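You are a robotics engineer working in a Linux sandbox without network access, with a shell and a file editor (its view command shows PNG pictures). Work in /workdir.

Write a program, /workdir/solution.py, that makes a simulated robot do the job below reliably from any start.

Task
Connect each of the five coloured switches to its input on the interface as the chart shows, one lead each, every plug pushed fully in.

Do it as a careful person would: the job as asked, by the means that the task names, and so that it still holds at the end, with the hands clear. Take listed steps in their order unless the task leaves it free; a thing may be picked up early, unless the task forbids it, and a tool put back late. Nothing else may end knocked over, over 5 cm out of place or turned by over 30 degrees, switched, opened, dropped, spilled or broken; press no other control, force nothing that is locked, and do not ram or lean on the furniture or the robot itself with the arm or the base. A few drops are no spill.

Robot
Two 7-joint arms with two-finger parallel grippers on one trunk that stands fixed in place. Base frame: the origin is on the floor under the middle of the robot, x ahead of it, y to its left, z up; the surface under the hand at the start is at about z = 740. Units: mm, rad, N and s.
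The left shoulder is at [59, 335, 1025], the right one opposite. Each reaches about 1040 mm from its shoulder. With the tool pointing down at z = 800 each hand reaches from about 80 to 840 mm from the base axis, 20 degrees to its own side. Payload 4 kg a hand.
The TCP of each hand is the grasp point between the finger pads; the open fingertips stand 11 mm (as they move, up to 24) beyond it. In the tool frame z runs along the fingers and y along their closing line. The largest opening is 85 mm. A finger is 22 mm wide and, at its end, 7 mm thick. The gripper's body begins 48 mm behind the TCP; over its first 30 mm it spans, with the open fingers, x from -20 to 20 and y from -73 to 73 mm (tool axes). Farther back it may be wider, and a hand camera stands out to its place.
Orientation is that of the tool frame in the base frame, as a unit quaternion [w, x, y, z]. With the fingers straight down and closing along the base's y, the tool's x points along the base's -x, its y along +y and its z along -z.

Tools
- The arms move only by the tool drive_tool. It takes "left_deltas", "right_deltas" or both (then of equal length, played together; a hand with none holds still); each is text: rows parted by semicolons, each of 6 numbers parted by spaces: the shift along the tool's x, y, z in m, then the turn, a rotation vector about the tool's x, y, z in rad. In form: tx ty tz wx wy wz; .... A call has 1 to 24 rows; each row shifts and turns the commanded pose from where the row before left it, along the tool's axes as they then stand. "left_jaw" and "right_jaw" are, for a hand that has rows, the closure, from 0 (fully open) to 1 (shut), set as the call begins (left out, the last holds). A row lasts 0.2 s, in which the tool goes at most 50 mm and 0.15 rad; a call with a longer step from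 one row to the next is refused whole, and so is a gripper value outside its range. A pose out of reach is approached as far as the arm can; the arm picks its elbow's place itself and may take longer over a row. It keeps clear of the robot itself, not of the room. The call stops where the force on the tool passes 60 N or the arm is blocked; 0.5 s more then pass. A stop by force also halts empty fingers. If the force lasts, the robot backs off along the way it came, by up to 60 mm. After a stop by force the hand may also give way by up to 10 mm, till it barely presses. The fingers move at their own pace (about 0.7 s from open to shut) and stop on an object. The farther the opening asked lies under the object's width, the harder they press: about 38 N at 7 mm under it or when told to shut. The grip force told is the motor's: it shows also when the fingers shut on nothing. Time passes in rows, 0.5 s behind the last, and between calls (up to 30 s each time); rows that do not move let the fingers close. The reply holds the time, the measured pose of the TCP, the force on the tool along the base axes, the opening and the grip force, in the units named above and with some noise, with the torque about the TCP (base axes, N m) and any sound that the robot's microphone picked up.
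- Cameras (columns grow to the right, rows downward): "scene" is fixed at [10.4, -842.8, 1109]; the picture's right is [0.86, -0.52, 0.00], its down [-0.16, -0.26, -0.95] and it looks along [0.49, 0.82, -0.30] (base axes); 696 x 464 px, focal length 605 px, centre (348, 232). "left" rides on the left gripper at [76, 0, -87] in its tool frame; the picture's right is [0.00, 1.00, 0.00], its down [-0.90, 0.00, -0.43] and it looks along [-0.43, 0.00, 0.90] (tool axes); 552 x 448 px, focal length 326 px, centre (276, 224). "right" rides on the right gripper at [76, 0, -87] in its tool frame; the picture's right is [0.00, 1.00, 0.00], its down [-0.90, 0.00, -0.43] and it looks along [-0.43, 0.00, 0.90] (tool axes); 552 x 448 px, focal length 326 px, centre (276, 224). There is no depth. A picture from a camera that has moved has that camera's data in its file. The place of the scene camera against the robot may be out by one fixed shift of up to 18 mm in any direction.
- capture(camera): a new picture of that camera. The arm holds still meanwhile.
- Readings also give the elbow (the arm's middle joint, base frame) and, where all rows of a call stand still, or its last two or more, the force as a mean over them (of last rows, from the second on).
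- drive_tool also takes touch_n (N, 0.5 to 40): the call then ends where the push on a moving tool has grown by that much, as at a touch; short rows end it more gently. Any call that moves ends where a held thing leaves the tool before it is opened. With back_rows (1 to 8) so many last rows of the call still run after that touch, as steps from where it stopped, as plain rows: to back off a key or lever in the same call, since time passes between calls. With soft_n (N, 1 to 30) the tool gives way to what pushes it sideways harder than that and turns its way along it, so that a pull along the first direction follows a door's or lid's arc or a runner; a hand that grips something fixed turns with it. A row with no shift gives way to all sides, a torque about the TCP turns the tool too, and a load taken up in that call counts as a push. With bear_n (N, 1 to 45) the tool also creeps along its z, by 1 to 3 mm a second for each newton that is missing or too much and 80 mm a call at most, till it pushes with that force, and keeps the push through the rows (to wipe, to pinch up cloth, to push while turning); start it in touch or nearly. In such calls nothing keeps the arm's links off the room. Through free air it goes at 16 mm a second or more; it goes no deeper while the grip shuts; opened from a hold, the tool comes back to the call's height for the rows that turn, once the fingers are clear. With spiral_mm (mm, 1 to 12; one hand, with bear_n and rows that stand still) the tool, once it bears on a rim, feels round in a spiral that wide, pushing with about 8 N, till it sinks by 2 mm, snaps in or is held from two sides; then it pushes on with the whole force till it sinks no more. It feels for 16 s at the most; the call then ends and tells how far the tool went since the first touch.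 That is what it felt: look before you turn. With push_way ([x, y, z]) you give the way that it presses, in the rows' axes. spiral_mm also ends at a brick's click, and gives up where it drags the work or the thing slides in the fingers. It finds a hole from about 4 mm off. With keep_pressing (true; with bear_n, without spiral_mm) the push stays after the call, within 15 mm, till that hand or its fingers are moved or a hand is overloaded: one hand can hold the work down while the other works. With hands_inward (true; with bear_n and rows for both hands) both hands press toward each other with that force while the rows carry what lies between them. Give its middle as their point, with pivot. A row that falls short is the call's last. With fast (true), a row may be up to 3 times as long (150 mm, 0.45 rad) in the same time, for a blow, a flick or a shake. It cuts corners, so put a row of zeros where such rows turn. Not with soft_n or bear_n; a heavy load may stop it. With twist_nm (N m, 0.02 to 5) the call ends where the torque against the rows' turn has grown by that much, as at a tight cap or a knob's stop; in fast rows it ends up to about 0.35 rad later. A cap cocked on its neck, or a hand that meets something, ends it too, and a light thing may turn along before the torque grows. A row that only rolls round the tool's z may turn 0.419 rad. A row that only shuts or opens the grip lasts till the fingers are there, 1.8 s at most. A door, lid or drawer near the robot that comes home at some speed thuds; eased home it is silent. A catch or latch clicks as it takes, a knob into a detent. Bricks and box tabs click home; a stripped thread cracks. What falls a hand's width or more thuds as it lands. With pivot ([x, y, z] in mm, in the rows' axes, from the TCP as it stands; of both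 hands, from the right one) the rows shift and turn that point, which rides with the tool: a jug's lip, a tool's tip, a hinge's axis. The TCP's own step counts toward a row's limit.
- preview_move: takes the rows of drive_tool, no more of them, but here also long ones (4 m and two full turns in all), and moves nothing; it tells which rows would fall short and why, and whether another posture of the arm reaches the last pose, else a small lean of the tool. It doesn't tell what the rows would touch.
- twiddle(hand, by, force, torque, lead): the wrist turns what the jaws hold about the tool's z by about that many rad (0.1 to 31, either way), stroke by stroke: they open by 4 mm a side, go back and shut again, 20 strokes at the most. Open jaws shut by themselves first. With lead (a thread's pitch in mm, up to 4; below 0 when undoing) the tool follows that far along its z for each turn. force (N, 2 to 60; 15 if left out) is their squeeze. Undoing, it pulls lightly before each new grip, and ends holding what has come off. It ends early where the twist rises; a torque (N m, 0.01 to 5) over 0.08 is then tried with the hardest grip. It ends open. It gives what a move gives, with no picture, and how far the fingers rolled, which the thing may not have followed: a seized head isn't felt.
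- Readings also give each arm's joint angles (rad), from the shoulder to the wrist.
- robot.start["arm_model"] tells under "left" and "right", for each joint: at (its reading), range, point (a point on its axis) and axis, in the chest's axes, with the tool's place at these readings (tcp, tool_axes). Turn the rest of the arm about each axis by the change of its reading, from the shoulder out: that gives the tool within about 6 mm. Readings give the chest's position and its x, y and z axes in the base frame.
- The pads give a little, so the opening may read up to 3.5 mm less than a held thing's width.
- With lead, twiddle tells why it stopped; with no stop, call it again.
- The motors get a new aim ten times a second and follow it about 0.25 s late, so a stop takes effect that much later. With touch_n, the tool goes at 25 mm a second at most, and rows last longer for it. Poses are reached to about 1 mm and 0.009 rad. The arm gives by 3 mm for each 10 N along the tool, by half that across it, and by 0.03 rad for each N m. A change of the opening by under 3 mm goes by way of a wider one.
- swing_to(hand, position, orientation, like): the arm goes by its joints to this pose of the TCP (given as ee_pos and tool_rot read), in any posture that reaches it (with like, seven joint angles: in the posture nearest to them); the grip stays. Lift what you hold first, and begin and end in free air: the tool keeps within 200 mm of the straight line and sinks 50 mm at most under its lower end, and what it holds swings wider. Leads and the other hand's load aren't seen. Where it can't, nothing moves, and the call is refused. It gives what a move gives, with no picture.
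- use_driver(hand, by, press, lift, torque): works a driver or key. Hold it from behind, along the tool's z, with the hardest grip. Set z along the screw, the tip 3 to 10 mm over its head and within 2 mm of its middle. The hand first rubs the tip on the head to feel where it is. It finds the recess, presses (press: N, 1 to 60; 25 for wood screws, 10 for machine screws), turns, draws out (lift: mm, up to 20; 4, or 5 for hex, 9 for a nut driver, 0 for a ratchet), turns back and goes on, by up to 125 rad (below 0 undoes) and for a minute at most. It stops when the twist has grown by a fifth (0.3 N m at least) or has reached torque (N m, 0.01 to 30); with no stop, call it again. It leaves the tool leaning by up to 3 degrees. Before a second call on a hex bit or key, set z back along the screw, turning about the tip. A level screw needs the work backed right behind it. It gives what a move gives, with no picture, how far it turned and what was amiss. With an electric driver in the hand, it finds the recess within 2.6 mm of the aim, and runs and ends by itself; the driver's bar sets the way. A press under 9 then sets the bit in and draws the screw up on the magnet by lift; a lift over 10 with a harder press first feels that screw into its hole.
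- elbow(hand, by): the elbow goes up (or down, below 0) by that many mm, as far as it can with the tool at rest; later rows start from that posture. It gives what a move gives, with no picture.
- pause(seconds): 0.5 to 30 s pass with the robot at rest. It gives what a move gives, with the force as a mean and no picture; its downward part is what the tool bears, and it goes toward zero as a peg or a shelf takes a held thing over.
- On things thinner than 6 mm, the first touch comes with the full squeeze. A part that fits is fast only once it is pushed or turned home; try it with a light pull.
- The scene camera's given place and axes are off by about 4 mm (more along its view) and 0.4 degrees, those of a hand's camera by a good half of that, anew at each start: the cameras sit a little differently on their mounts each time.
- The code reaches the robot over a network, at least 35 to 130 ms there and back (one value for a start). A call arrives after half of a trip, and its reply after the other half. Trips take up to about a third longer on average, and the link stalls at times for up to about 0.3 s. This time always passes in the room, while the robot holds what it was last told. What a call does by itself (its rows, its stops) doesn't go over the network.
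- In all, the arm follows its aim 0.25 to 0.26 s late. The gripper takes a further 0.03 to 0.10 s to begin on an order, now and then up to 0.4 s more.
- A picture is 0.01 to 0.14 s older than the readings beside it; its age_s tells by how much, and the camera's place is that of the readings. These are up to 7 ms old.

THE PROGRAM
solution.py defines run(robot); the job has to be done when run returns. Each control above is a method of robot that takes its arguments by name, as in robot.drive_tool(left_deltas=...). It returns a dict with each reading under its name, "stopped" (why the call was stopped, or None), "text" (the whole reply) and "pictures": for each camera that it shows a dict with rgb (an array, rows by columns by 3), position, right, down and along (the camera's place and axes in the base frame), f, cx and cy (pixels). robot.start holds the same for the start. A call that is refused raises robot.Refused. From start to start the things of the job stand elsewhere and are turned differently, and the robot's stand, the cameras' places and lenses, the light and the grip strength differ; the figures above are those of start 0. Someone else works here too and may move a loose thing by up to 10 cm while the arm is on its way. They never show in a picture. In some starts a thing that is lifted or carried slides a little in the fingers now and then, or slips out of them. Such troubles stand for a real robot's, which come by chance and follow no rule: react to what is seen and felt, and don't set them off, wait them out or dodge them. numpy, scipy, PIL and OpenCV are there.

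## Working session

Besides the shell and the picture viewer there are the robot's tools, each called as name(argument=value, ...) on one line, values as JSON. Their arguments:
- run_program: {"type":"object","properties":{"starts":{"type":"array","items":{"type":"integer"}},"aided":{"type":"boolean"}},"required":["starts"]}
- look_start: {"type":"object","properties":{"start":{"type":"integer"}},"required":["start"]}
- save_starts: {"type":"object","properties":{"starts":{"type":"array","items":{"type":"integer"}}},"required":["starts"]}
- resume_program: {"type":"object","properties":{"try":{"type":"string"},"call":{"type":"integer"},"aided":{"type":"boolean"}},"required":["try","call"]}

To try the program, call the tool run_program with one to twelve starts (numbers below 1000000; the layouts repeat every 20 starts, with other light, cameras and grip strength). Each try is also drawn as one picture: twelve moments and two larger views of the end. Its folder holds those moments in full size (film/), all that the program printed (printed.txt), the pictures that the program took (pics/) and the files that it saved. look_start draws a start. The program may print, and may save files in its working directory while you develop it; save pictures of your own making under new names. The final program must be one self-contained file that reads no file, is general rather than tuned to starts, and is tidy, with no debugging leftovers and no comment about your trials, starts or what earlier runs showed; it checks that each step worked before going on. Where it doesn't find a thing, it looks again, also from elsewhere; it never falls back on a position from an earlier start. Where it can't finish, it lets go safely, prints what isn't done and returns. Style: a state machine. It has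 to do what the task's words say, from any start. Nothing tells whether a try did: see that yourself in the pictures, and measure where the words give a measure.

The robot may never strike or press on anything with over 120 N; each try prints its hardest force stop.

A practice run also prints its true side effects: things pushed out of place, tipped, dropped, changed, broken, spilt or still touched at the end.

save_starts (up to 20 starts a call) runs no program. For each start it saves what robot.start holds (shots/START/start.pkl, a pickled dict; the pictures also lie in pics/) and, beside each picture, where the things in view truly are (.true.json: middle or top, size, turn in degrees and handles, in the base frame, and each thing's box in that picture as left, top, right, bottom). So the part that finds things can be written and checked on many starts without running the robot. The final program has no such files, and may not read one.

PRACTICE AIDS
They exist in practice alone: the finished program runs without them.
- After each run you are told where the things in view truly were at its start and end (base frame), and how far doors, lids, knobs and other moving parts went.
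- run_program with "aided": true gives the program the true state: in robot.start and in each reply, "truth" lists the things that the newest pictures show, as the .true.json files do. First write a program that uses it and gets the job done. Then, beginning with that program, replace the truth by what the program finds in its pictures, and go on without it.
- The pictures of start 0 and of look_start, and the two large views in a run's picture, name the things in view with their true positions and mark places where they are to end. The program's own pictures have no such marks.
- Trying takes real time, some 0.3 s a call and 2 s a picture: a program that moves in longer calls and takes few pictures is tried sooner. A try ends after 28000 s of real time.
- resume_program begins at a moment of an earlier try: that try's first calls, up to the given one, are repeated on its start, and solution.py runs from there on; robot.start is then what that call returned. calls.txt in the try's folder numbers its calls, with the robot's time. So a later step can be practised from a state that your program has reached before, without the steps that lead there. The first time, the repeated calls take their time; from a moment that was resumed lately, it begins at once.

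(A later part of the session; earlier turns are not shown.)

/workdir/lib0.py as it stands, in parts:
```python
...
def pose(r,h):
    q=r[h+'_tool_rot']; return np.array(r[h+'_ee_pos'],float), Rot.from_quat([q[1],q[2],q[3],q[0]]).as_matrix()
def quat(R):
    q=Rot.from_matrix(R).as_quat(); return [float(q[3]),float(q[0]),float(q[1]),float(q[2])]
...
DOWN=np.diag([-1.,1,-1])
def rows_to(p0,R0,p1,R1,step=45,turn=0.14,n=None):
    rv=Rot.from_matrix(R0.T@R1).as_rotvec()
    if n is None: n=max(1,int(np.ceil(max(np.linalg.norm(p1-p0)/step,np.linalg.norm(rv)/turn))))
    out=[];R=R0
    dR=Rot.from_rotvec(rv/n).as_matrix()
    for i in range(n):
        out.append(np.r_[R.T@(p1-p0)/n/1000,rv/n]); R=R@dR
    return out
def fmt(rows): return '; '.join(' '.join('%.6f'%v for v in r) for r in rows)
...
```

```bash
cd /workdir; ls runs/003_start0/pics; cut -c1-300 runs/003_start0/printed.txt | head -50; cat > tmp/mm.py <<'E'
import sys, numpy as np, glob
from PIL import Image
# usage: mm.py out cols scale files...
out,cols,sc=sys.argv[1],int(sys.argv[2]),float(sys.argv[3])
ims=[Image.open(f).convert('RGB') for f in sys.argv[4:]]
ims=[i.resize((int(i.width*sc),int(i.height*sc)),Image.LANCZOS) for i in ims]
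W=max(i.width for i in ims);H=max(i.height for i in ims)
M=Image.new('RGB',(W*cols,H*((len(ims)+cols-1)//cols)))
for k,i in enumerate(ims): M.paste(i,(W*(k%cols),H*(k//cols)))
M.save(out)
E
python3 tmp/mm.py tmp/v.png 3 0.9 $(ls runs/003_start0/pics/*.png | grep -v 000_)
```

```text
000_left.json
000_left.png
000_right.json
000_right.png
000_scene.json
000_scene.png
002_right.json
002_right.png
004_right.json
004_right.png
008_right.json
008_right.png
010_right.json
010_right.png
012_right.json
012_right.png
014_right.json
014_right.png
015_scene.json
015_scene.png
017_right.json
017_right.png
018_scene.json
018_scene.png
/workdir/runs/003_start0 ['Refused', 'start']
go right [ 450 -300 1000] -> [ 450.  -299.4 1002.1] ang 0.16 stop None F [0.5, 0.5, -0.6] gap 85.2 0.1 t 1.8 real 1.8 []
clock: 1.8
left_ee_pos: [494.7, 225.3, 1041.6]
left_tool_rot: [0.0, 0.0, 1.0, 0.0]
left_wrist_force: [0.7, -0.4, 0.0]
left_ft_torque: [0.04, -0.02, 0.01]
left_finger_gap: 85.2
left_grasp_force: 0.0
left_joint angles: [-0.206, 0.417, -0.665, 1.438, 0.258, 1.374, 2.674]
left_elbow: [221.6, 371.9, 1410.0]
right_ee_pos: [450.0, -299.4, 1002.1]
right_tool_rot: [0.0, 0.001, 1.0, 0.001]
right_wrist_force: [0.5, 0.5, -0.6]
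right_ft_torque: [-0.04, 0.04, 0.01]
right_finger_gap: 85.2
right_grasp_force: 0.1
right_joint angles: [-0.182, 0.264, -0.326, 1.716, 0.089, 1.176, 2.974]
right_elbow: [166.8, -354.4, 1429.3]
right joints allow a turn about the tool's z of: [6.283, -0.175]
chest position: [0.1, -0.1, 1024.9]
chest axes: [[1.0, -0.0001, 0.0], [0.0001, 1.0, 0.0], [0.0, 0.0, 1.0]]
dict_keys(['stopped', 'text', 'clock', 'left_ee_pos', 'left_tool_rot', 'left_wrist_force', 'left_ft_torque', 'left_finger_gap', 'left_grasp_force', 'left_joint angles', 'left_elbow', 'right_ee_pos', 'right_tool_rot', 'right_wrist_force', 'right_ft_torque', 'right_finger_gap', 'right_grasp_force', 'r
cap right a0 real 1.4
taken
[{'name': 'jack lead', 'centre': [585.0, 431.0, 742.0], 'corners': [[665.0, 417.0, 742.0], [664.0, 446.0, 742.0], [489.0, 447.0, 746.0], [491.0, 407.0, 746.0]], 'top_z': 746.0}, {'name': 'jack plug', 'centre': [467.0, 446.0, 746.0], 'size': [12.0, 12.0, 49.0], 'yaw': 82.0, 'tilt': 90, 'foot_top_z': 
go right [ 300 -235  830] -> [ 300.1 -236.1  827.9] ang 0.16 stop None F [0.1, -0.2, 0.4] gap 85.2 0.0 t 3.7 real 1.8 []
cap right a1 real 1.4
go right [ 300 -235  900] -> [ 301.  -235.4  900.7] ang 0.26 stop None F [-0.1, 0.4, 0.8] gap 85.2 0.1 t 4.9 real 1.1 []
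go right [420 -40 900] -> [417.7 -37.9 899.6] ang 0.43 stop None F [0.5, -0.6, 1.5] gap 85.2 0.0 t 6.8 real 2.0 []
cap right a2 real 2.0
go right [420 -40 830] -> [419.1 -40.7 830.1] ang 0.38 stop None F [0.3, 0.7, 0.7] gap 85.2 0.1 t 8.0 real 1.2 []
cap right a3 real 1.5
go right [ 520 -120  840] -> [ 519.6 -120.1  840.7] ang 0.47 stop None F [0.2, 1.6, -0.3] gap 85.2 0.0 t 9.4 real 1.4 []
cap right a4 real 1.4
go right [ 350 -330  850] -> [ 350.1 -328.9  849. ] ang 0.64 stop None F [-0.1, 0.0, 0.4] gap 85.2 0.1 t 11.5 real 2.1 []
cap right a5 real 1.4
cap scene a6 real 1.8
go right [ 400 -330  850] -> [ 388.5 -330.4  848.5] ang 23.69 stop None F [-0.1, -0.1, -0.2] gap 16.6 0.1 t 14.7 real 2.9 []
cap right a7 real 1.6
cap scene a8 real 1.5
right hand would fall short: row 1 (row 1: joint 2 at its end (1 is at the shoulder); short by 104.0 mm and 0.0 rad; no clear posture reaches the last pose from here)
```

View /workdir/tmp/v.png

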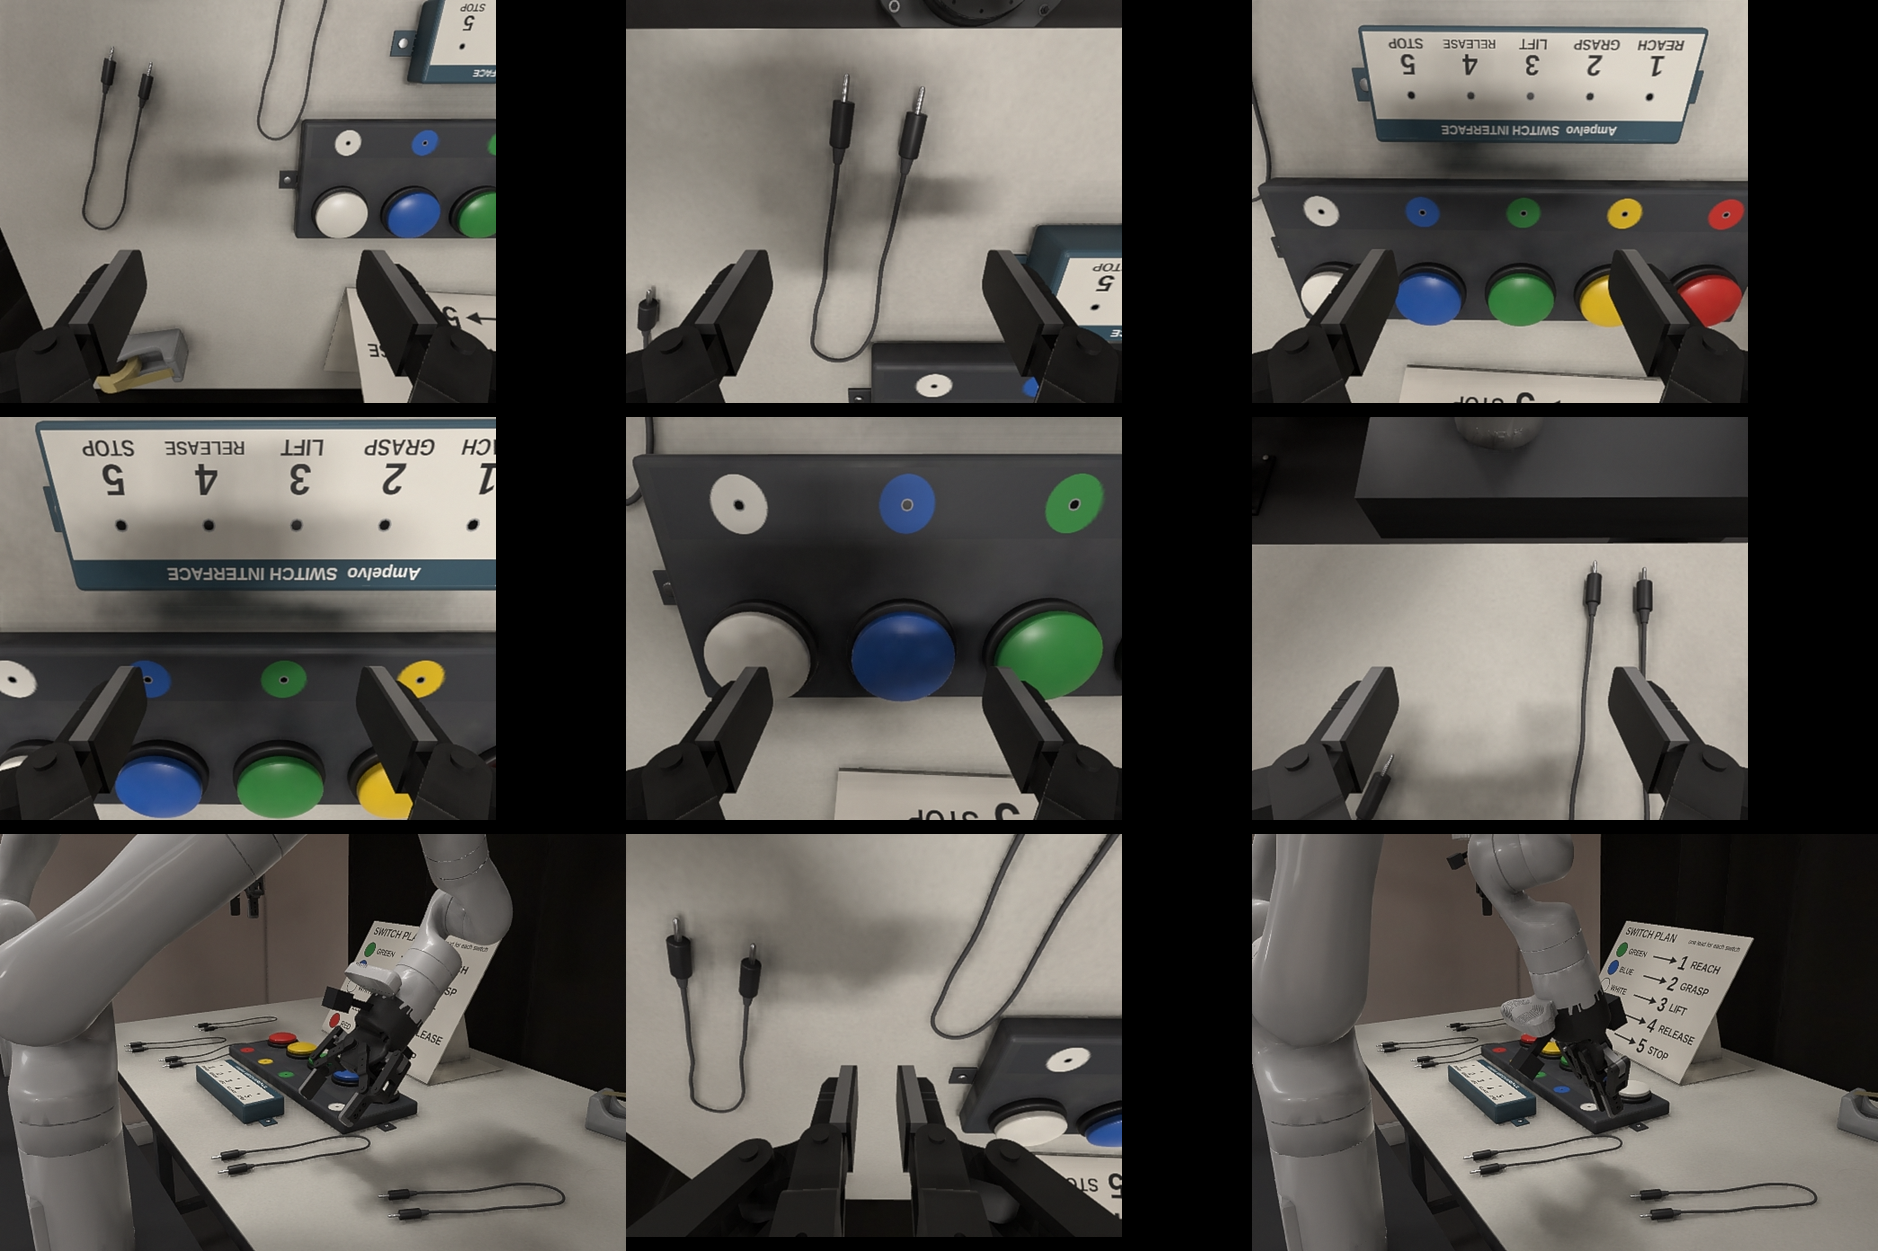

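```bash
cd /workdir; cat > tmp/geo.py <<'E'
import pickle, numpy as np, cv2
from PIL import Image
def load(n): return pickle.load(open(f'runs/003_start0/{n}.pkl','rb'))['pictures']['right']
def ray(p,u,v):
    d=p['along']+p['right']*(u-p['cx'])/p['f']+p['down']*(v-p['cy'])/p['f']; return np.array(p['position']),d/np.linalg.norm(d)
def plane(p,u,v,z):
    o,d=ray(p,u,v); return o+d*(z-o[2])/d[2]
def tri(obs):
    A=np.zeros((3,3));b=np.zeros(3)
    for p,u,v in obs:
        o,d=ray(p,u,v);M=np.eye(3)-np.outer(d,d);A+=M;b+=M@o
    return np.linalg.solve(A,b)
a0,a1,a2,a3,a4=[load('a%d'%i) for i in range(5)]
s=1/0.9
print('if5',tri([(a2,(1411-1252)*s,95*s),(a3,121*s,(525-417)*s),(a0,462*s,46*s)]))
print('if1',tri([(a2,(1649-1252)*s,97*s),(a3,473*s,(524-417)*s)]))
print('white',tri([(a2,(1321-1252)*s,211*s),(a4,(739-626)*s,(505-417)*s),(a0,348*s,143*s)]))
print('blue',tri([(a2,(1422-1252)*s,212*s),(a4,(907-626)*s,(505-417)*s),(a0,425*s,143*s)]))
# ortho of plugs
def ortho(p,x0,x1,y0,y1,z,res):
    X,Y=np.meshgrid(np.arange(x0,x1,res),np.arange(y0,y1,res))
    P=np.stack([X,Y,np.full_like(X,z)],-1)-p['position']
    w=P@p['along'];u=P@p['right']/w*p['f']+p['cx'];v=P@p['down']/w*p['f']+p['cy']
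    return cv2.remap(p['rgb'],u.astype('f4'),v.astype('f4'),cv2.INTER_CUBIC)
o=ortho(a1,220.,320,-270.,-200,746,0.1).copy()
for k in range(0,1000,100): cv2.line(o,(k,0),(k,20),(255,0,0),1)
Image.fromarray(o).save('tmp/v.png')
E
python3 tmp/geo.py
```

```text
if5 [362.03936582 -98.93626616 777.69650779]
if1 [361.90881351  59.8128254  780.09449243]
white [ 456.02026228 -189.03681013  767.22144446]
blue [ 456.08125043 -104.00465377  767.82319403]
```

View /workdir/tmp/v.png

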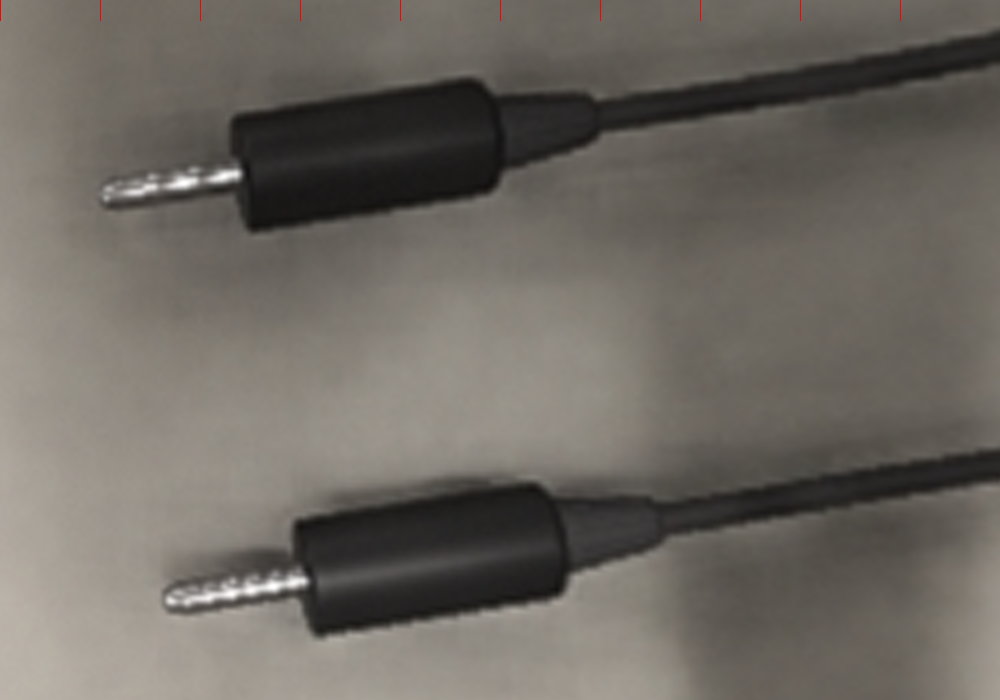

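```bash
cd /workdir; cat > kin.py <<'E'
import numpy as np
from scipy.spatial.transform import Rotation as Rot
def rodr(a,t):
    K=np.array([[0,-a[2],a[1]],[a[2],0,-a[0]],[-a[1],a[0],0]])
    return np.eye(3)+np.sin(t)*K+(1-np.cos(t))*K@K
def rotvec(R): return Rot.from_matrix(R).as_rotvec()
class Kin:
    def __init__(s,start,h):
        m=start['arm_model'][h]; C=np.array(start['chest axes']).T; c=np.array(start['chest position'])
        s.at=np.array(m['at']); s.lo,s.hi=np.array(m['range']).T
        s.pt=np.array(m['point'])@C.T+c; s.ax=np.array(m['axis'])@C.T; s.ax/=np.linalg.norm(s.ax,axis=1)[:,None]
        s.tcp=C@np.array(m['tcp'])+c; s.R0=Rot.from_matrix(C@np.array(m['tool_axes']).T).as_matrix()
    def fk(s,q):
        R=np.eye(3);t=np.zeros(3);P=[];A=[]
        for i in range(7):
            P.append(R@s.pt[i]+t);A.append(R@s.ax[i])
            Q=rodr(s.ax[i],q[i]-s.at[i]); t=t+R@(s.pt[i]-Q@s.pt[i]); R=R@Q
        return R@s.tcp+t,R@s.R0,np.array(P),np.array(A)
    def ik(s,p,R,q,it=60,center=0.0):
        q=np.array(q,float)
        mid=(s.lo+s.hi)/2;half=(s.hi-s.lo)/2
        for k in range(it):
            pp,RR,P,A=s.fk(q)
            e=np.r_[(p-pp)/300,rotvec(R@RR.T)]
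            J=np.vstack([np.cross(A,pp-P).T/300,A.T])
            Ji=J.T@np.linalg.inv(J@J.T+1e-3*np.eye(6))
            d=Ji@e
            if center and k<it-8:
                u=(q-mid)/half
                d+=(np.eye(7)-np.linalg.pinv(J)@J)@(-center*u**5)
            elif np.linalg.norm(e)<1e-4: break
            n=np.abs(d).max()
            if n>0.4:d*=0.4/n
            q=np.clip(q+d,s.lo,s.hi)
        return q,np.linalg.norm(e)
    def margin(s,q): return np.minimum(q-s.lo,s.hi-q)
E
cat > tmp/k1.py <<'E'
import sys; sys.path.insert(0,'/workdir')
from kin import *; from lib0 import *
np.set_printoptions(precision=2,suppress=True,linewidth=150)
st=pickle.load(open('shots/0/start.pkl','rb'))
K={h:Kin(st,h) for h in ('left','right')}
r=pickle.load(open('runs/003_start0/a7.pkl','rb'))['last']
for n in 'a1','a5','a7':
    r=pickle.load(open(f'runs/003_start0/{n}.pkl','rb'))['last']
    print(r['right_joint angles'],K['right'].fk(r['right_joint angles'])[0],r['right_ee_pos'],r['right_elbow'])
def frame(z,x):
    z=np.array(z,float);z/=np.linalg.norm(z);x=np.array(x,float);x-=z*(x@z);x/=np.linalg.norm(x);return np.c_[x,np.cross(z,x),z]
rng=np.random.default_rng(0)
def best(h,p,R):
    k=K[h];out=[]
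    for i in range(12):
        q0=k.at.copy(); q0[[0,2,4,6]]=rng.uniform(-1,1,4)*[1,1,2.8,2.8]; q0[5]=rng.uniform(-1.5,1.5)
        q,e=k.ik(np.array(p,float),R,q0,center=0.3)
        if e<2e-3: out.append((k.margin(q).min(),q,k.fk(q)[2][3]))
    out.sort(key=lambda o:-o[0])
    seen=[]
    for o in out:
        if all(np.abs(o[1]-s).max()>0.8 for s in seen): seen.append(o[1]); print('   ',round(o[0],2),o[1],o[2])
for az in (45,70,90,110):
  for el in (0,30):
    d=np.array([np.cos(np.radians(az))*np.cos(np.radians(el)),np.sin(np.radians(az))*np.cos(np.radians(el)),-np.sin(np.radians(el))])
    print('B az',az,'el',el); best('right',[400,30,950],frame(d,[0,0,1]))
E
python3 tmp/k1.py
```

```text
[0.11, 0.339, -0.321, 2.4, 0.257, 0.431, 2.494] [ 300.24 -235.86  827.95] [300.1, -236.1, 827.9] [198.3, -322.2, 1420.5]
[-0.298, 0.89, -0.494, 1.62, 0.243, 1.503, 2.834] [ 350.31 -329.15  849.32] [350.1, -328.9, 849.0] [369.4, -431.6, 1295.3]
[0.063, 0.255, 0.077, 2.532, 0.791, -0.026, 2.361] [ 388.8  -330.3   848.88] [388.5, -330.4, 848.5] [169.4, -330.6, 1431.6]
B az 45 el 0
B az 45 el 30
    0.02 [-0.02  1.06 -1.49  2.51  2.38  1.39 -1.99] [ 423.64 -349.44 1236.18]
    0.01 [ 0.32  0.51 -0.69  2.52 -0.37 -0.92  0.43] [ 253.25 -273.88 1394.53]
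B az 70 el 0
    0.06 [-0.37  1.38 -0.91  2.47 -2.34  1.04 -2.23] [ 440.69 -488.18 1110.11]
    0.06 [-0.29  1.28 -0.77  2.47  0.87 -1.17  0.78] [ 442.75 -451.02 1151.53]
    0.03 [-0.56  2.17 -1.66  2.47  2.83  0.74 -0.76] [ 350.38 -526.62  791.81]
    0.01 [ 2.58 -1.63  2.01  2.52  0.59 -0.81  1.29] [ 423.53 -541.81 1006.39]
B az 70 el 30
    0.15 [-0.3   0.69 -1.    2.38 -2.75  0.47 -2.67] [ 310.59 -416.02 1352.  ]
    0.14 [-0.11  0.56 -0.7   2.39  0.72 -0.59  0.08] [ 276.4  -361.94 1384.47]
    0.1 [ 1.01  0.54  0.81  2.43 -2.03  1.21  2.62] [ 183.4  -147.67 1383.54]
B az 90 el 0
    0.37 [-0.67  1.82 -1.47  2.16 -2.27 -0.09 -2.19] [ 374.84 -592.14  927.66]
    0.37 [-0.39  1.19 -0.76  2.16  1.57 -0.87  0.07] [ 415.95 -485.91 1186.7 ]
B az 90 el 30
    0.4 [-0.53  1.09 -1.36  2.13  0.58  0.14  0.71] [ 373.29 -527.12 1225.56]
    0.4 [-0.51  0.98 -1.24  2.13 -0.52  0.14  1.78] [ 358.92 -506.63 1263.01]
    0.39 [-0.17  0.63 -0.6   2.14  1.7  -0.66 -0.56] [ 299.2  -377.65 1367.9 ]
    0.37 [ 0.33  0.53  0.09  2.16 -1.56  1.04  2.61] [ 264.43 -265.7  1387.06]
    0.35 [ 2.61 -0.88  2.    2.18  2.1  -0.25 -0.85] [ 343.82 -480.17 1297.36]
B az 110 el 0
    0.72 [-0.22  1.12 -0.57  1.81  2.03 -1.19 -0.45] [ 427.24 -418.56 1210.49]
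    0.71 [-0.51  1.49 -1.19  1.8  -0.46  0.73  2.17] [ 421.8  -541.85 1063.27]
    0.25 [-0.54  1.95 -1.73  1.8  -2.55 -0.76 -1.9 ] [ 390.17 -543.18  873.68]
B az 110 el 30
    0.71 [-0.36  0.95 -1.02  1.82 -0.44  0.7   1.88] [ 373.68 -459.   1274.24]
    0.7 [-0.    0.7  -0.37  1.83  2.13 -1.03 -0.79] [ 329.16 -336.64 1348.36]
```

```bash
cd /workdir; cat > lib1.py <<'E'
from lib0 import *
from kin import *
np.set_printoptions(precision=2,suppress=True,linewidth=170)
def frame(z,x):
    z=np.array(z,float);z/=np.linalg.norm(z);x=np.array(x,float);x-=z*(x@z);x/=np.linalg.norm(x);return np.c_[x,np.cross(z,x),z]
def az(a,el=0): a,el=np.radians([a,el]); return np.array([np.cos(a)*np.cos(el),np.sin(a)*np.cos(el),np.sin(el)])
class C:
    def __init__(s,robot):
        s.robot=robot; s.r=robot.start
        st=pickle.load(open('/workdir/shots/0/start.pkl','rb'))
        s.K={h:Kin(st,h) for h in ('left','right')}
        s.cmd={h:pose(s.r,h) for h in s.K}
    def log(s,tag,h,p,R):
        p1,R1=pose(s.r,h)
        print(tag,h,np.round(p,1),'err',p1-p,'ang',np.degrees(rotvec(R1@R.T)),'F',s.r[h+'_wrist_force'],'gap',s.r[h+'_finger_gap'],s.r[h+'_grasp_force'],'t',s.r['clock'],'q',np.array(s.r[h+'_joint angles']),s.r['stopped'] or '')
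        ex=[l for l in s.r['text'].split('\n') if not l.startswith(('left_','right_','chest','clock')) and 'allow a turn' not in l]
        if ex: print('    ',ex)
    def go(s,h,p=None,R=None,jaw=None,step=45,turn=0.14,hold=0,**kw):
        p0,R0=s.cmd[h]
        if R is None: R=R0
        p=p0 if p is None else np.array(p,float)
        rows=rows_to(p0,R0,p,R,step,turn)+[np.zeros(6)]*hold
        for i in range(0,len(rows),24):
            a={h+'_deltas':fmt(rows[i:i+24])}
            if jaw is not None: a[h+'_jaw']=jaw
            s.r=s.robot.drive_tool(**a,**kw)
            if s.r['stopped']: break
        s.log('go',h,p,R)
        s.cmd[h]=(p,R) if not s.r['stopped'] and np.linalg.norm(pose(s.r,h)[0]-p)<4 else pose(s.r,h)
        return s.r
    def solve(s,h,p,R,q7=None,n=14):
        k=s.K[h];out=[];rng=np.random.default_rng(0)
        for i in range(n):
            q0=k.at.copy(); q0[[0,2,4,6]]=rng.uniform(-1,1,4)*[1,1,1.5,2.8]; q0[5]=1
            q,e=k.ik(np.array(p,float),R,q0,center=0.3)
            if e<2e-3 and q[1]>0 and q[5]>0 and (q7 is None or q[6]*q7>0): out.append((k.margin(q).min(),q))
        out.sort(key=lambda o:-o[0]); return out[0][1]
    def swing(s,h,p,R,like=None):
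        kw={} if like is None else dict(like=[float(v) for v in like])
        t=time.time()
        s.r=s.robot.swing_to(hand=h,position=[float(v) for v in p],orientation=quat(R),**kw)
        s.log('swing(%.1f)'%(time.time()-t),h,np.array(p,float),R); print('   like',like)
        s.cmd[h]=(np.array(p,float),R)
    def cap(s,c,name=None):
        r=s.robot.capture(camera=c); r['last']=dict(s.r)
        if name: pickle.dump(r,open(name+'.pkl','wb'))
        return r
def jaw(gap): return float(np.clip(1-gap/85,0,1))
E
cat > solution.py <<'E'
import sys; sys.path.insert(0,'/workdir')
from lib1 import *
def run(robot):
    b=C(robot); h='right'
    b.go(h,[330,-400,900],DOWN)
    b.go(h); b.go(h); b.go(h,hold=5)
    for d in ([1,0,0],[0,.5,0],[0,0,-.5],[-1,0,0],[0,-.5,0]): b.go(h,b.cmd[h][0]+d)
    for g in (60,30,12):
        b.go(h,[320,-400,780],jaw=jaw(g),hold=3)
        b.go(h,[320,-400,745],step=3,touch_n=2)
        b.go(h); b.go(h,b.cmd[h][0]+[0,0,30])
    # pick
    c=np.array([399,-411,746.]); e=np.array([420,-419,746.]); a=(c-e)/np.linalg.norm(c-e)
    face=c+a*10.5
    g=face+a*(11-9); R=frame([0,0,-1],a)
    b.go(h,g+[0,0,80],R,jaw=jaw(30)); b.cap(h,'b0')
    b.go(h,[g[0],g[1],766]); b.go(h); b.cap(h,'b1')
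    b.go(h,jaw=1); b.cap(h,'b2')
    b.go(h,[g[0],g[1],900]); b.cap(h,'b3'); b.cap('scene','b4')
    b.go(h,[g[0],g[1],1200]); b.cap('scene','b5'); b.cap('scene','b6')
E
```

```text
(no output)
```

run_program(starts=[0])

```text
start 0: the program ran to its end; ended at 36 s after 34 calls; force stops 0; side effects: sw lead5 a is still touched; picture: runs/004_start0/film.png
truly, at the start (base frame, mm): jack lead middle [585.0, 431.0, 742.0]; jack plug middle [467.0, 446.0, 746.0], turned 82.0 degrees; jack plug middle [469.0, 406.0, 746.0], turned 57.0 degrees; jack lead middle [392.0, 330.0, 742.0]; jack plug middle [278.0, 366.0, 746.0], turned 72.0 degrees; jack plug middle [273.0, 327.0, 746.0], turned 46.0 degrees; jack lead middle [428.0, 225.0, 742.0]; jack plug middle [317.0, 226.0, 746.0], turned 74.0 degrees; jack plug middle [313.0, 187.0, 746.0], turned 61.0 degrees; jack lead middle [375.0, -255.0, 742.0]; jack plug middle [262.0, -216.0, 746.0], turned 71.0 degrees; jack plug middle [256.0, -255.0, 746.0], turned 53.0 degrees; jack lead middle [501.0, -473.0, 742.0]; jack plug middle [399.0, -411.0, 746.0], turned 58.0 degrees; jack plug middle [384.0, -448.0, 746.0], turned 33.0 degrees; red access switch middle [542.0, 150.0, 780.0], slid to -0.0 (shut 0.0, open 3.0)
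truly, at the end (base frame, mm): jack lead middle [585.0, 431.0, 742.0]; jack plug middle [467.0, 446.0, 746.0], turned 82.0 degrees; jack plug middle [469.0, 406.0, 746.0], turned 57.0 degrees; jack lead middle [392.0, 330.0, 742.0]; jack plug middle [278.0, 366.0, 746.0], turned 72.0 degrees; jack plug middle [273.0, 327.0, 746.0], turned 46.0 degrees; jack lead middle [428.0, 225.0, 742.0]; jack plug middle [317.0, 226.0, 746.0], turned 74.0 degrees; jack plug middle [313.0, 187.0, 746.0], turned 61.0 degrees; jack lead middle [375.0, -255.0, 742.0]; jack plug middle [262.0, -216.0, 746.0], turned 71.0 degrees; jack plug middle [256.0, -255.0, 746.0], turned 53.0 degrees; jack lead middle [486.0, -425.0, 1012.0]; jack plug middle [400.0, -412.0, 1178.0], turned 50.0 degrees; jack plug middle [526.0, -429.0, 804.0], turned -21.0 degrees; red access switch middle [542.0, 150.0, 780.0], slid to -0.0 (shut 0.0, open 3.0)
truly, parts that move: red access switch slides from 0 (shut) to 3 (open) mm: -0 at the start, -0 to -0 on the way, -0 at the end; white access switch slides from 0 (shut) to 3 (open) mm: -0 at the start, -0 to -0 on the way, -0 at the end
ow's line, as far along as the tool got
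     ["stopped in row 8 (right hand): the force on the tool changed by as much as was asked; the commanded pose now lies on the row's line, as far along as the tool got"]
go right [ 319.5 -402.   763.6] err [-0.1 -0.1  0.1] ang [-0.11  0.    0.  ] F [0.0, 0.3, -0.2] gap 30.3 0.1 t 21.0 q [-0.62  0.61 -0.46  2.42  1.03  0.3   2.37] 
go right [ 319.5 -402.   793.6] err [-1.7  0.8  0. ] ang [-0.11 -0.11  0.  ] F [0.2, 0.7, -0.5] gap 30.3 0.1 t 21.9 q [-0.76  0.54 -0.65  2.4   0.86  0.43  2.52] 
go right [ 320. -400.  780.] err [-1.5  1.6 -0.6] ang [-0.11 -0.11  0.  ] F [0.4, 0.4, -0.4] gap 12.5 0.0 t 23.4 q [-0.69  0.57 -0.56  2.42  0.94  0.37  2.43] 
go right [ 320. -400.  745.] err [ 0.2  1.4 19.3] ang [-0.11  0.    0.  ] F [-0.4, -0.8, 1.3] gap 11.9 0.1 t 25.4 q [-0.61  0.61 -0.47  2.42  1.03  0.31  2.35] stopped in row 7 (right hand): the force on the tool changed by as much as was asked; the commanded pose now lies on the row's line, as far along as the tool got
     ["stopped in row 7 (right hand): the force on the tool changed by as much as was asked; the commanded pose now lies on the row's line, as far along as the tool got"]
go right [ 320.2 -398.6  764.3] err [0. 0. 0.] ang [-0.   -0.11  0.  ] F [-0.4, 0.0, 0.3] gap 12.5 0.1 t 26.3 q [-0.61  0.61 -0.47  2.42  1.03  0.31  2.35] 
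go right [ 320.2 -398.6  794.3] err [-0.9 -0.7  1.1] ang [-0.11 -0.11  0.  ] F [0.3, 0.3, -0.8] gap 12.5 0.0 t 27.1 q [-0.76  0.54 -0.66  2.4   0.85  0.44  2.51] 
go right [ 387.3 -406.6  826. ] err [ 0.68 -0.75  0.6 ] ang [ 0.04  0.23 -0.12] F [-0.5, -0.5, -0.1] gap 30.4 0.1 t 28.3 q [-0.75  0.55 -0.71  2.15  0.6   0.65  2.4 ] 
go right [ 387.3 -406.6  766. ] err [-0.52  0.15  0.4 ] ang [0.04 0.23 0.01] F [1.3, 0.6, 0.0] gap 30.4 0.1 t 29.5 q [-0.62  0.67 -0.53  2.2   0.78  0.46  2.24] 
go right [ 387.3 -406.6  766. ] err [-0.62 -0.15  0.7 ] ang [0.02 0.11 0.01] F [-0.2, -0.6, 0.0] gap 30.4 0.0 t 30.3 q [-0.62  0.67 -0.53  2.21  0.78  0.46  2.24] 
go right [ 387.3 -406.6  766. ] err [-0.52 -0.15  0.7 ] ang [0.02 0.11 0.01] F [0.5, -0.4, -0.1] gap 12.4 37.8 t 31.7 q [-0.62  0.67 -0.53  2.21  0.78  0.46  2.24] 
go right [ 387.3 -406.6  900. ] err [-0.82 -0.25  1.8 ] ang [ 0.02  0.11 -0.01] F [0.3, -0.6, 0.0] gap 12.4 38.0 t 33.0 q [-0.92  0.41 -0.89  2.05  0.42  0.87  2.56] 
go right [ 387.3 -406.6 1200. ] err [ 0.78 -1.55 -1.3 ] ang [0.04 0.23 0.01] F [1.4, -0.1, 0.5] gap 12.4 38.1 t 35.3 q [-1.08  0.16 -1.03  1.27  0.14  1.79  2.86]
```

```bash
cd /workdir; cut -c1-200 runs/004_start0/printed.txt | grep -v '^    ' | head -18; python3 tmp/mm.py tmp/v.png 4 0.7 $(ls runs/004_start0/pics/*.png | grep -v 000_)
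```

```text
go right [ 330. -400.  900.] err [-0.1 -0.4  0.9] ang [0.23 0.   0.  ] F [-0.7, 0.7, 0.4] gap 85.2 0.1 t 3.0 q [-1.03  0.27 -0.92  2.21  0.3   0.78  3.06] 
go right [ 330. -400.  900.] err [0.1 0.  0.9] ang [0. 0. 0.] F [0.1, -0.2, 0.4] gap 85.2 0.1 t 3.8 q [-1.03  0.27 -0.91  2.21  0.3   0.78  3.06] 
go right [ 330. -400.  900.] err [0.1 0.  0.9] ang [0. 0. 0.] F [-0.4, 0.1, -0.3] gap 85.2 0.1 t 4.7 q [-1.03  0.27 -0.91  2.21  0.3   0.78  3.06] 
go right [ 330. -400.  900.] err [0.1 0.  0.9] ang [0. 0. 0.] F [0.8, 0.1, -0.1] gap 85.2 0.1 t 6.5 q [-1.03  0.27 -0.91  2.21  0.3   0.78  3.06] 
go right [ 331. -400.  900.] err [-0.1 -0.5  0.6] ang [ 0.    0.   -0.11] F [-1.4, 0.5, 0.3] gap 85.2 0.1 t 7.3 q [-1.04  0.28 -0.94  2.21  0.32  0.79  3.04] 
go right [ 331.  -399.5  900. ] err [0.8 0.1 1. ] ang [0. 0. 0.] F [0.9, 0.8, -0.3] gap 85.2 0.0 t 8.2 q [-1.06  0.29 -0.97  2.21  0.34  0.79  3.01] 
go right [ 331.  -399.5  899.5] err [-0.3  0.5  0.1] ang [0. 0. 0.] F [0.6, -0.1, -0.1] gap 85.2 0.1 t 9.0 q [-1.09  0.3  -1.    2.21  0.36  0.79  2.98] 
go right [ 330.  -399.5  899.5] err [ 0.4 -0.1  0.3] ang [ 0.    0.   -0.11] F [0.1, -0.4, -0.3] gap 85.2 0.0 t 9.8 q [-1.11  0.31 -1.03  2.21  0.38  0.8   2.97] 
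go right [ 330.  -400.   899.5] err [0.6 0.2 0.3] ang [0. 0. 0.] F [0.0, 0.2, -0.8] gap 85.2 0.0 t 10.6 q [-1.12  0.32 -1.06  2.21  0.39  0.81  2.95] 
go right [ 320. -400.  780.] err [0.7 0.3 1.9] ang [0. 0. 0.] F [-0.4, 0.1, 1.0] gap 60.2 0.1 t 12.5 q [-0.7   0.57 -0.57  2.4   0.9   0.38  2.47] 
go right [ 320. -400.  745.] err [ 1.   1.3 13.9] ang [ 0.    0.   -0.11] F [-0.6, -0.2, 1.4] gap 60.2 0.4 t 14.9 q [-0.58  0.62 -0.42  2.42  1.04  0.28  2.34] stopped in row 9 (right hand): the force
go right [ 321.  -398.7  758.9] err [-0.5 -1.2  0.1] ang [0.   0.   0.11] F [-1.3, -0.3, -0.2] gap 60.2 0.1 t 15.7 q [-0.58  0.62 -0.42  2.42  1.04  0.28  2.34] 
go right [ 321.  -398.7  788.9] err [ 0.2 -1.8  1. ] ang [-0.23 -0.11  0.11] F [0.3, -0.7, 0.6] gap 60.2 0.1 t 16.6 q [-0.74  0.55 -0.62  2.4   0.87  0.42  2.5 ] 
go right [ 320. -400.  780.] err [-0.6 -2.3 -0.5] ang [0.   0.   0.11] F [-0.5, 0.3, 0.2] gap 30.3 0.1 t 18.0 q [-0.7   0.58 -0.57  2.41  0.93  0.38  2.46] 
go right [ 320. -400.  745.] err [-0.5 -2.  18.6] ang [0.   0.   0.11] F [0.5, -0.7, -0.2] gap 30.2 0.0 t 20.2 q [-0.62  0.61 -0.46  2.42  1.02  0.3   2.37] stopped in row 8 (right hand): the force on
go right [ 319.5 -402.   763.6] err [-0.1 -0.1  0.1] ang [-0.11  0.    0.  ] F [0.0, 0.3, -0.2] gap 30.3 0.1 t 21.0 q [-0.62  0.61 -0.46  2.42  1.03  0.3   2.37] 
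go right [ 319.5 -402.   793.6] err [-1.7  0.8  0. ] ang [-0.11 -0.11  0.  ] F [0.2, 0.7, -0.5] gap 30.3 0.1 t 21.9 q [-0.76  0.54 -0.65  2.4   0.86  0.43  2.52] 
go right [ 320. -400.  780.] err [-1.5  1.6 -0.6] ang [-0.11 -0.11  0.  ] F [0.4, 0.4, -0.4] gap 12.5 0.0 t 23.4 q [-0.69  0.57 -0.56  2.42  0.94  0.37  2.43] 
```

View /workdir/tmp/v.png

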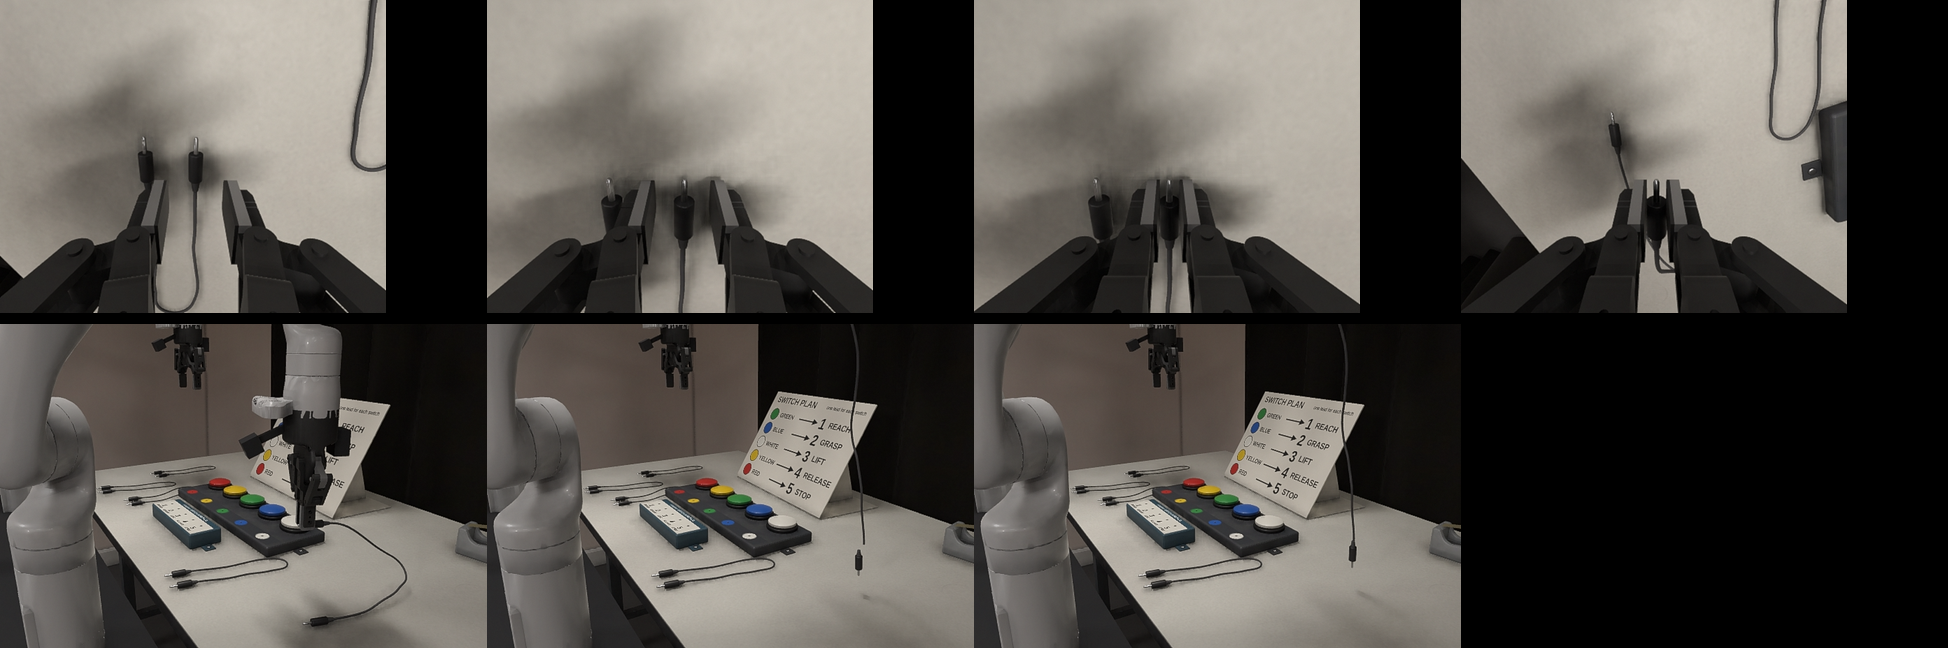

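```bash
cd /workdir; cat >> lib1.py <<'E'
def tool(yaw,pitch=0):
    "camera side toward azimuth yaw; pitch>0 leans the wrist toward the camera side"
    return Rz(yaw-180)@DOWN@Ry(-pitch)
def path(b,h,p1,y0,y1,t0,t1,jaw=None,step=45):
    p0,R0=b.cmd[h]; p1=np.array(p1,float)
    n=int(np.ceil(max(np.linalg.norm(p1-p0)/step,np.radians(np.hypot(y1-y0,t1-t0))/0.13,1)))
    rows=[];p,R=p0,R0
    for i in range(1,n+1):
        f=i/n;pp=p0+(p1-p0)*f;RR=tool(y0+(y1-y0)*f,t0+(t1-t0)*f)
        rows.append(np.r_[R.T@(pp-p)/1000,rotvec(R.T@RR)]);p,R=pp,RR
    for i in range(0,len(rows),24):
        a={h+'_deltas':fmt(rows[i:i+24])}
        if jaw is not None: a[h+'_jaw']=jaw
        b.r=b.robot.drive_tool(**a)
    b.log('path',h,p,R); b.cmd[h]=(p,R)
E
cat > solution.py <<'E'
import sys; sys.path.insert(0,'/workdir')
from lib1 import *
def run(robot):
    b=C(robot); A='right'; B='left'
    c=np.array([399,-411,746.]); e=np.array([420,-419,746.]); a=(c-e)/np.linalg.norm(c-e)
    y0=np.degrees(np.arctan2(a[1],a[0]))
    face=c+a*10.5
    g=face+a*(11-10); R=tool(y0)
    b.go(A,g+[0,0,80],R,jaw=jaw(30))
    b.go(A,[g[0],g[1],765.5]); b.go(A,jaw=1)
    b.go(A,[g[0],g[1],1000])
    path(b,A,[330,-380,1220],y0,-90,0,0); b.cap('scene')
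    path(b,A,[330,-380,1160],-90,-90,0,0,step=20)
    H=np.array([350,-20,980.])
    RA=tool(-90,45)
    pA=H-RA[:,2]*19.5+RA[:,0]*1   # H = barrel face
    path(b,A,pA,-90,-90,0,45,step=30); b.cap('scene'); b.cap(A,'c0')
    RB=tool(-90,-45)
    print(RA,RB)
    pB=H-RB[:,2]*(10+2.5+24.3)
    path(b,B,pB-RB[:,2]*60,180,270,0,-45,jaw=jaw(35)); b.cap(B,'c1')
    b.go(B,pB,step=15); b.cap(B,'c2'); b.cap(A,'c3')
    b.go(B,jaw=1); b.cap('scene'); b.cap(A,'c4')
    b.go(A,jaw=jaw(35)); b.cap(A,'c5')
    b.go(A,pA-RA[:,2]*60); b.cap(A,'c6'); b.cap(B,'c7')
    b.go(A,[350,-300,1050])
    S=np.array([362,-20,778.])
    path(b,B,S+[0,0,24.3+12.5+14+30],270,270,-45,0); b.cap(B,'c8'); b.cap('scene')
    b.go(B,S+[0,0,24.3+12.5+14+4]); b.cap(B,'c9')
E
```

```text
(no output)
```

run_program(starts=[0])

```text
start 0: the program ran to its end; ended at 34 s after 30 calls; force stops 0; side effects: sw lead5 a is still touched; picture: runs/005_start0/film.png
truly, at the start (base frame, mm): jack lead middle [585.0, 431.0, 742.0]; jack plug middle [467.0, 446.0, 746.0], turned 82.0 degrees; jack plug middle [469.0, 406.0, 746.0], turned 57.0 degrees; jack lead middle [392.0, 330.0, 742.0]; jack plug middle [278.0, 366.0, 746.0], turned 72.0 degrees; jack plug middle [273.0, 327.0, 746.0], turned 46.0 degrees; jack lead middle [428.0, 225.0, 742.0]; jack plug middle [317.0, 226.0, 746.0], turned 74.0 degrees; jack plug middle [313.0, 187.0, 746.0], turned 61.0 degrees; jack lead middle [375.0, -255.0, 742.0]; jack plug middle [262.0, -216.0, 746.0], turned 71.0 degrees; jack plug middle [256.0, -255.0, 746.0], turned 53.0 degrees; jack lead middle [501.0, -473.0, 742.0]; jack plug middle [399.0, -411.0, 746.0], turned 58.0 degrees; jack plug middle [384.0, -448.0, 746.0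], turned 33.0 degrees; red access switch middle [542.0, 150.0, 780.0], slid to -0.0 (shut 0.0, open 3.0)
truly, at the end (base frame, mm): jack lead middle [585.0, 431.0, 742.0]; jack plug middle [467.0, 446.0, 746.0], turned 82.0 degrees; jack plug middle [469.0, 406.0, 746.0], turned 57.0 degrees; jack lead middle [392.0, 330.0, 742.0]; jack plug middle [278.0, 366.0, 746.0], turned 72.0 degrees; jack plug middle [273.0, 327.0, 746.0], turned 46.0 degrees; jack lead middle [428.0, 225.0, 742.0]; jack plug middle [317.0, 226.0, 746.0], turned 74.0 degrees; jack plug middle [313.0, 187.0, 746.0], turned 61.0 degrees; jack lead middle [374.0, -250.0, 742.0]; jack plug middle [262.0, -215.0, 746.0], turned 69.0 degrees; jack plug middle [255.0, -252.0, 746.0], turned 71.0 degrees; jack lead middle [352.0, -26.0, 796.0]; jack plug middle [362.0, -22.0, 804.0], turned -92.0 degrees; jack plug middle [342.0, -189.0, 749.0], turned 55.0 degrees; green access switch middle [542.0, -20.0, 780.0], slid to -0.0 (shut 0.0, open 3.0)
truly, parts that move: red access switch slides from 0 (shut) to 3 (open) mm: -0 at the start, -0 to -0 on the way, -0 at the end; white access switch slides from 0 (shut) to 3 (open) mm: -0 at the start, -0 to -0 on the way, -0 at the end; green access switch slides from 0 (shut) to 3 (open) mm: -0 at the start, -0 to -0 on the way, -0 at the end
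2] F [-0.5, 1.2, 0.5] gap 30.1 0.1 t 2.7 q [-0.42  0.45 -0.24  2.16  0.2   0.55  2.81] 
go right [ 388.3 -406.9  765.5] err [ 0.75 -0.89  2.5 ] ang [ 0.04  0.23 -0.12] F [-0.6, -0.1, 0.0] gap 30.1 0.0 t 3.7 q [-0.39  0.61 -0.21  2.21  0.34  0.36  2.67] 
go right [ 388.3 -406.9  765.5] err [ 0.55 -1.39  1.6 ] ang [ 0.04  0.23 -0.12] F [0.3, 0.7, -0.4] gap 12.1 38.4 t 4.7 q [-0.39  0.61 -0.21  2.21  0.34  0.36  2.67] 
go right [ 388.3 -406.9 1000. ] err [-0.65  0.71  2.9 ] ang [-0.09  0.13 -0.24] F [0.9, -0.4, 1.0] gap 12.1 38.6 t 6.6 q [-0.62  0.15 -0.45  1.86  0.07  1.15  2.93] 
path right [ 330. -380. 1220.] err [-0.1 -0.4  2.5] ang [0.16 0.16 0.08] F [0.1, -0.7, 0.4] gap 12.1 37.8 t 14.6 q [-0.56 -0.06 -0.33  1.34 -0.02  1.85 -1.35] 
path right [ 330. -380. 1160.] err [ 0.4 -1.1  1.6] ang [ 0.   -0.16 -0.32] F [0.4, 0.4, -0.1] gap 12.1 37.9 t 16.0 q [-0.56 -0.09 -0.32  1.57 -0.03  1.66 -1.34] 
path right [350.  -34.5 993.1] err [-1.3  -0.7   1.32] ang [-0.03  0.11 -0.04] F [0.1, -0.1, -0.8] gap 12.1 37.9 t 19.2 q [-0.32  0.26 -0.68  2.16 -0.95  0.74 -1.19] 
[[ 0.   -1.   -0.  ]
 [-0.71 -0.    0.71]
 [-0.71  0.   -0.71]] [[ 0.   -1.    0.  ]
 [-0.71 -0.   -0.71]
 [ 0.71  0.   -0.71]]
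path left [ 350.    48.4 1048.4] err [ 0.    0.05 -0.85] ang [0.1  0.03 0.07] F [-0.1, -0.6, 0.3] gap 35.2 0.0 t 22.9 q [-0.34  0.12 -0.6   2.07 -0.88  0.96  1.84] 
go left [ 350.    6. 1006.] err [ 0.3   0.38 -0.12] ang [-0.05 -0.03 -0.07] F [0.0, 0.4, -0.4] gap 35.2 0.0 t 24.7 q [-0.21  0.25 -0.66  2.12 -0.94  0.71  1.86] 
go left [ 350.    6. 1006.] err [-0.1   0.78  0.18] ang [-0.05 -0.03 -0.07] F [-2.0, 0.5, -0.2] gap 12.1 37.8 t 26.1 q [-0.21  0.25 -0.66  2.12 -0.94  0.72  1.86] 
go right [350.  -34.5 993.1] err [-0.8  -0.9   1.42] ang [-0.03 -0.04 -0.11] F [-0.2, 0.5, -0.2] gap 35.4 0.2 t 27.6 q [-0.32  0.26 -0.68  2.16 -0.95  0.74 -1.18] 
go right [ 350.   -76.9 1035.5] err [ 0.   -1.48  2.09] ang [-0.03 -0.13 -0.32] F [-0.4, -0.1, 0.0] gap 35.4 0.1 t 29.0 q [-0.45  0.13 -0.61  2.1  -0.87  0.99 -1.21] 
go right [ 350. -300. 1050.] err [-0.8 -0.5  1.4] ang [ 0.18 -0.13 -0.32] F [0.7, 0.7, -0.8] gap 35.4 0.0 t 30.9 q [-0.83  0.2  -0.29  1.94 -0.6   1.48 -0.83] 
path left [362.  -20.  858.8] err [ 1.  -0.4  1. ] ang [-0.   -0.16  0.16] F [-0.5, -0.4, 0.2] gap 12.1 37.6 t 32.9 q [0.85 0.57 0.   1.72 0.   0.84 0.71] 
go left [362.  -20.  832.8] err [ 0.1 -0.4 -1.3] ang [0.   0.   0.16] F [-0.2, 0.3, -0.8] gap 12.1 37.4 t 34.0 q [ 0.85  0.62 -0.    1.75  0.    0.77  0.71]
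```

```bash
cd /workdir; python3 tmp/mm.py tmp/v.png 5 0.6 $(ls runs/005_start0/pics/*.png | grep -v 000_)
```

```text
(no output)
```

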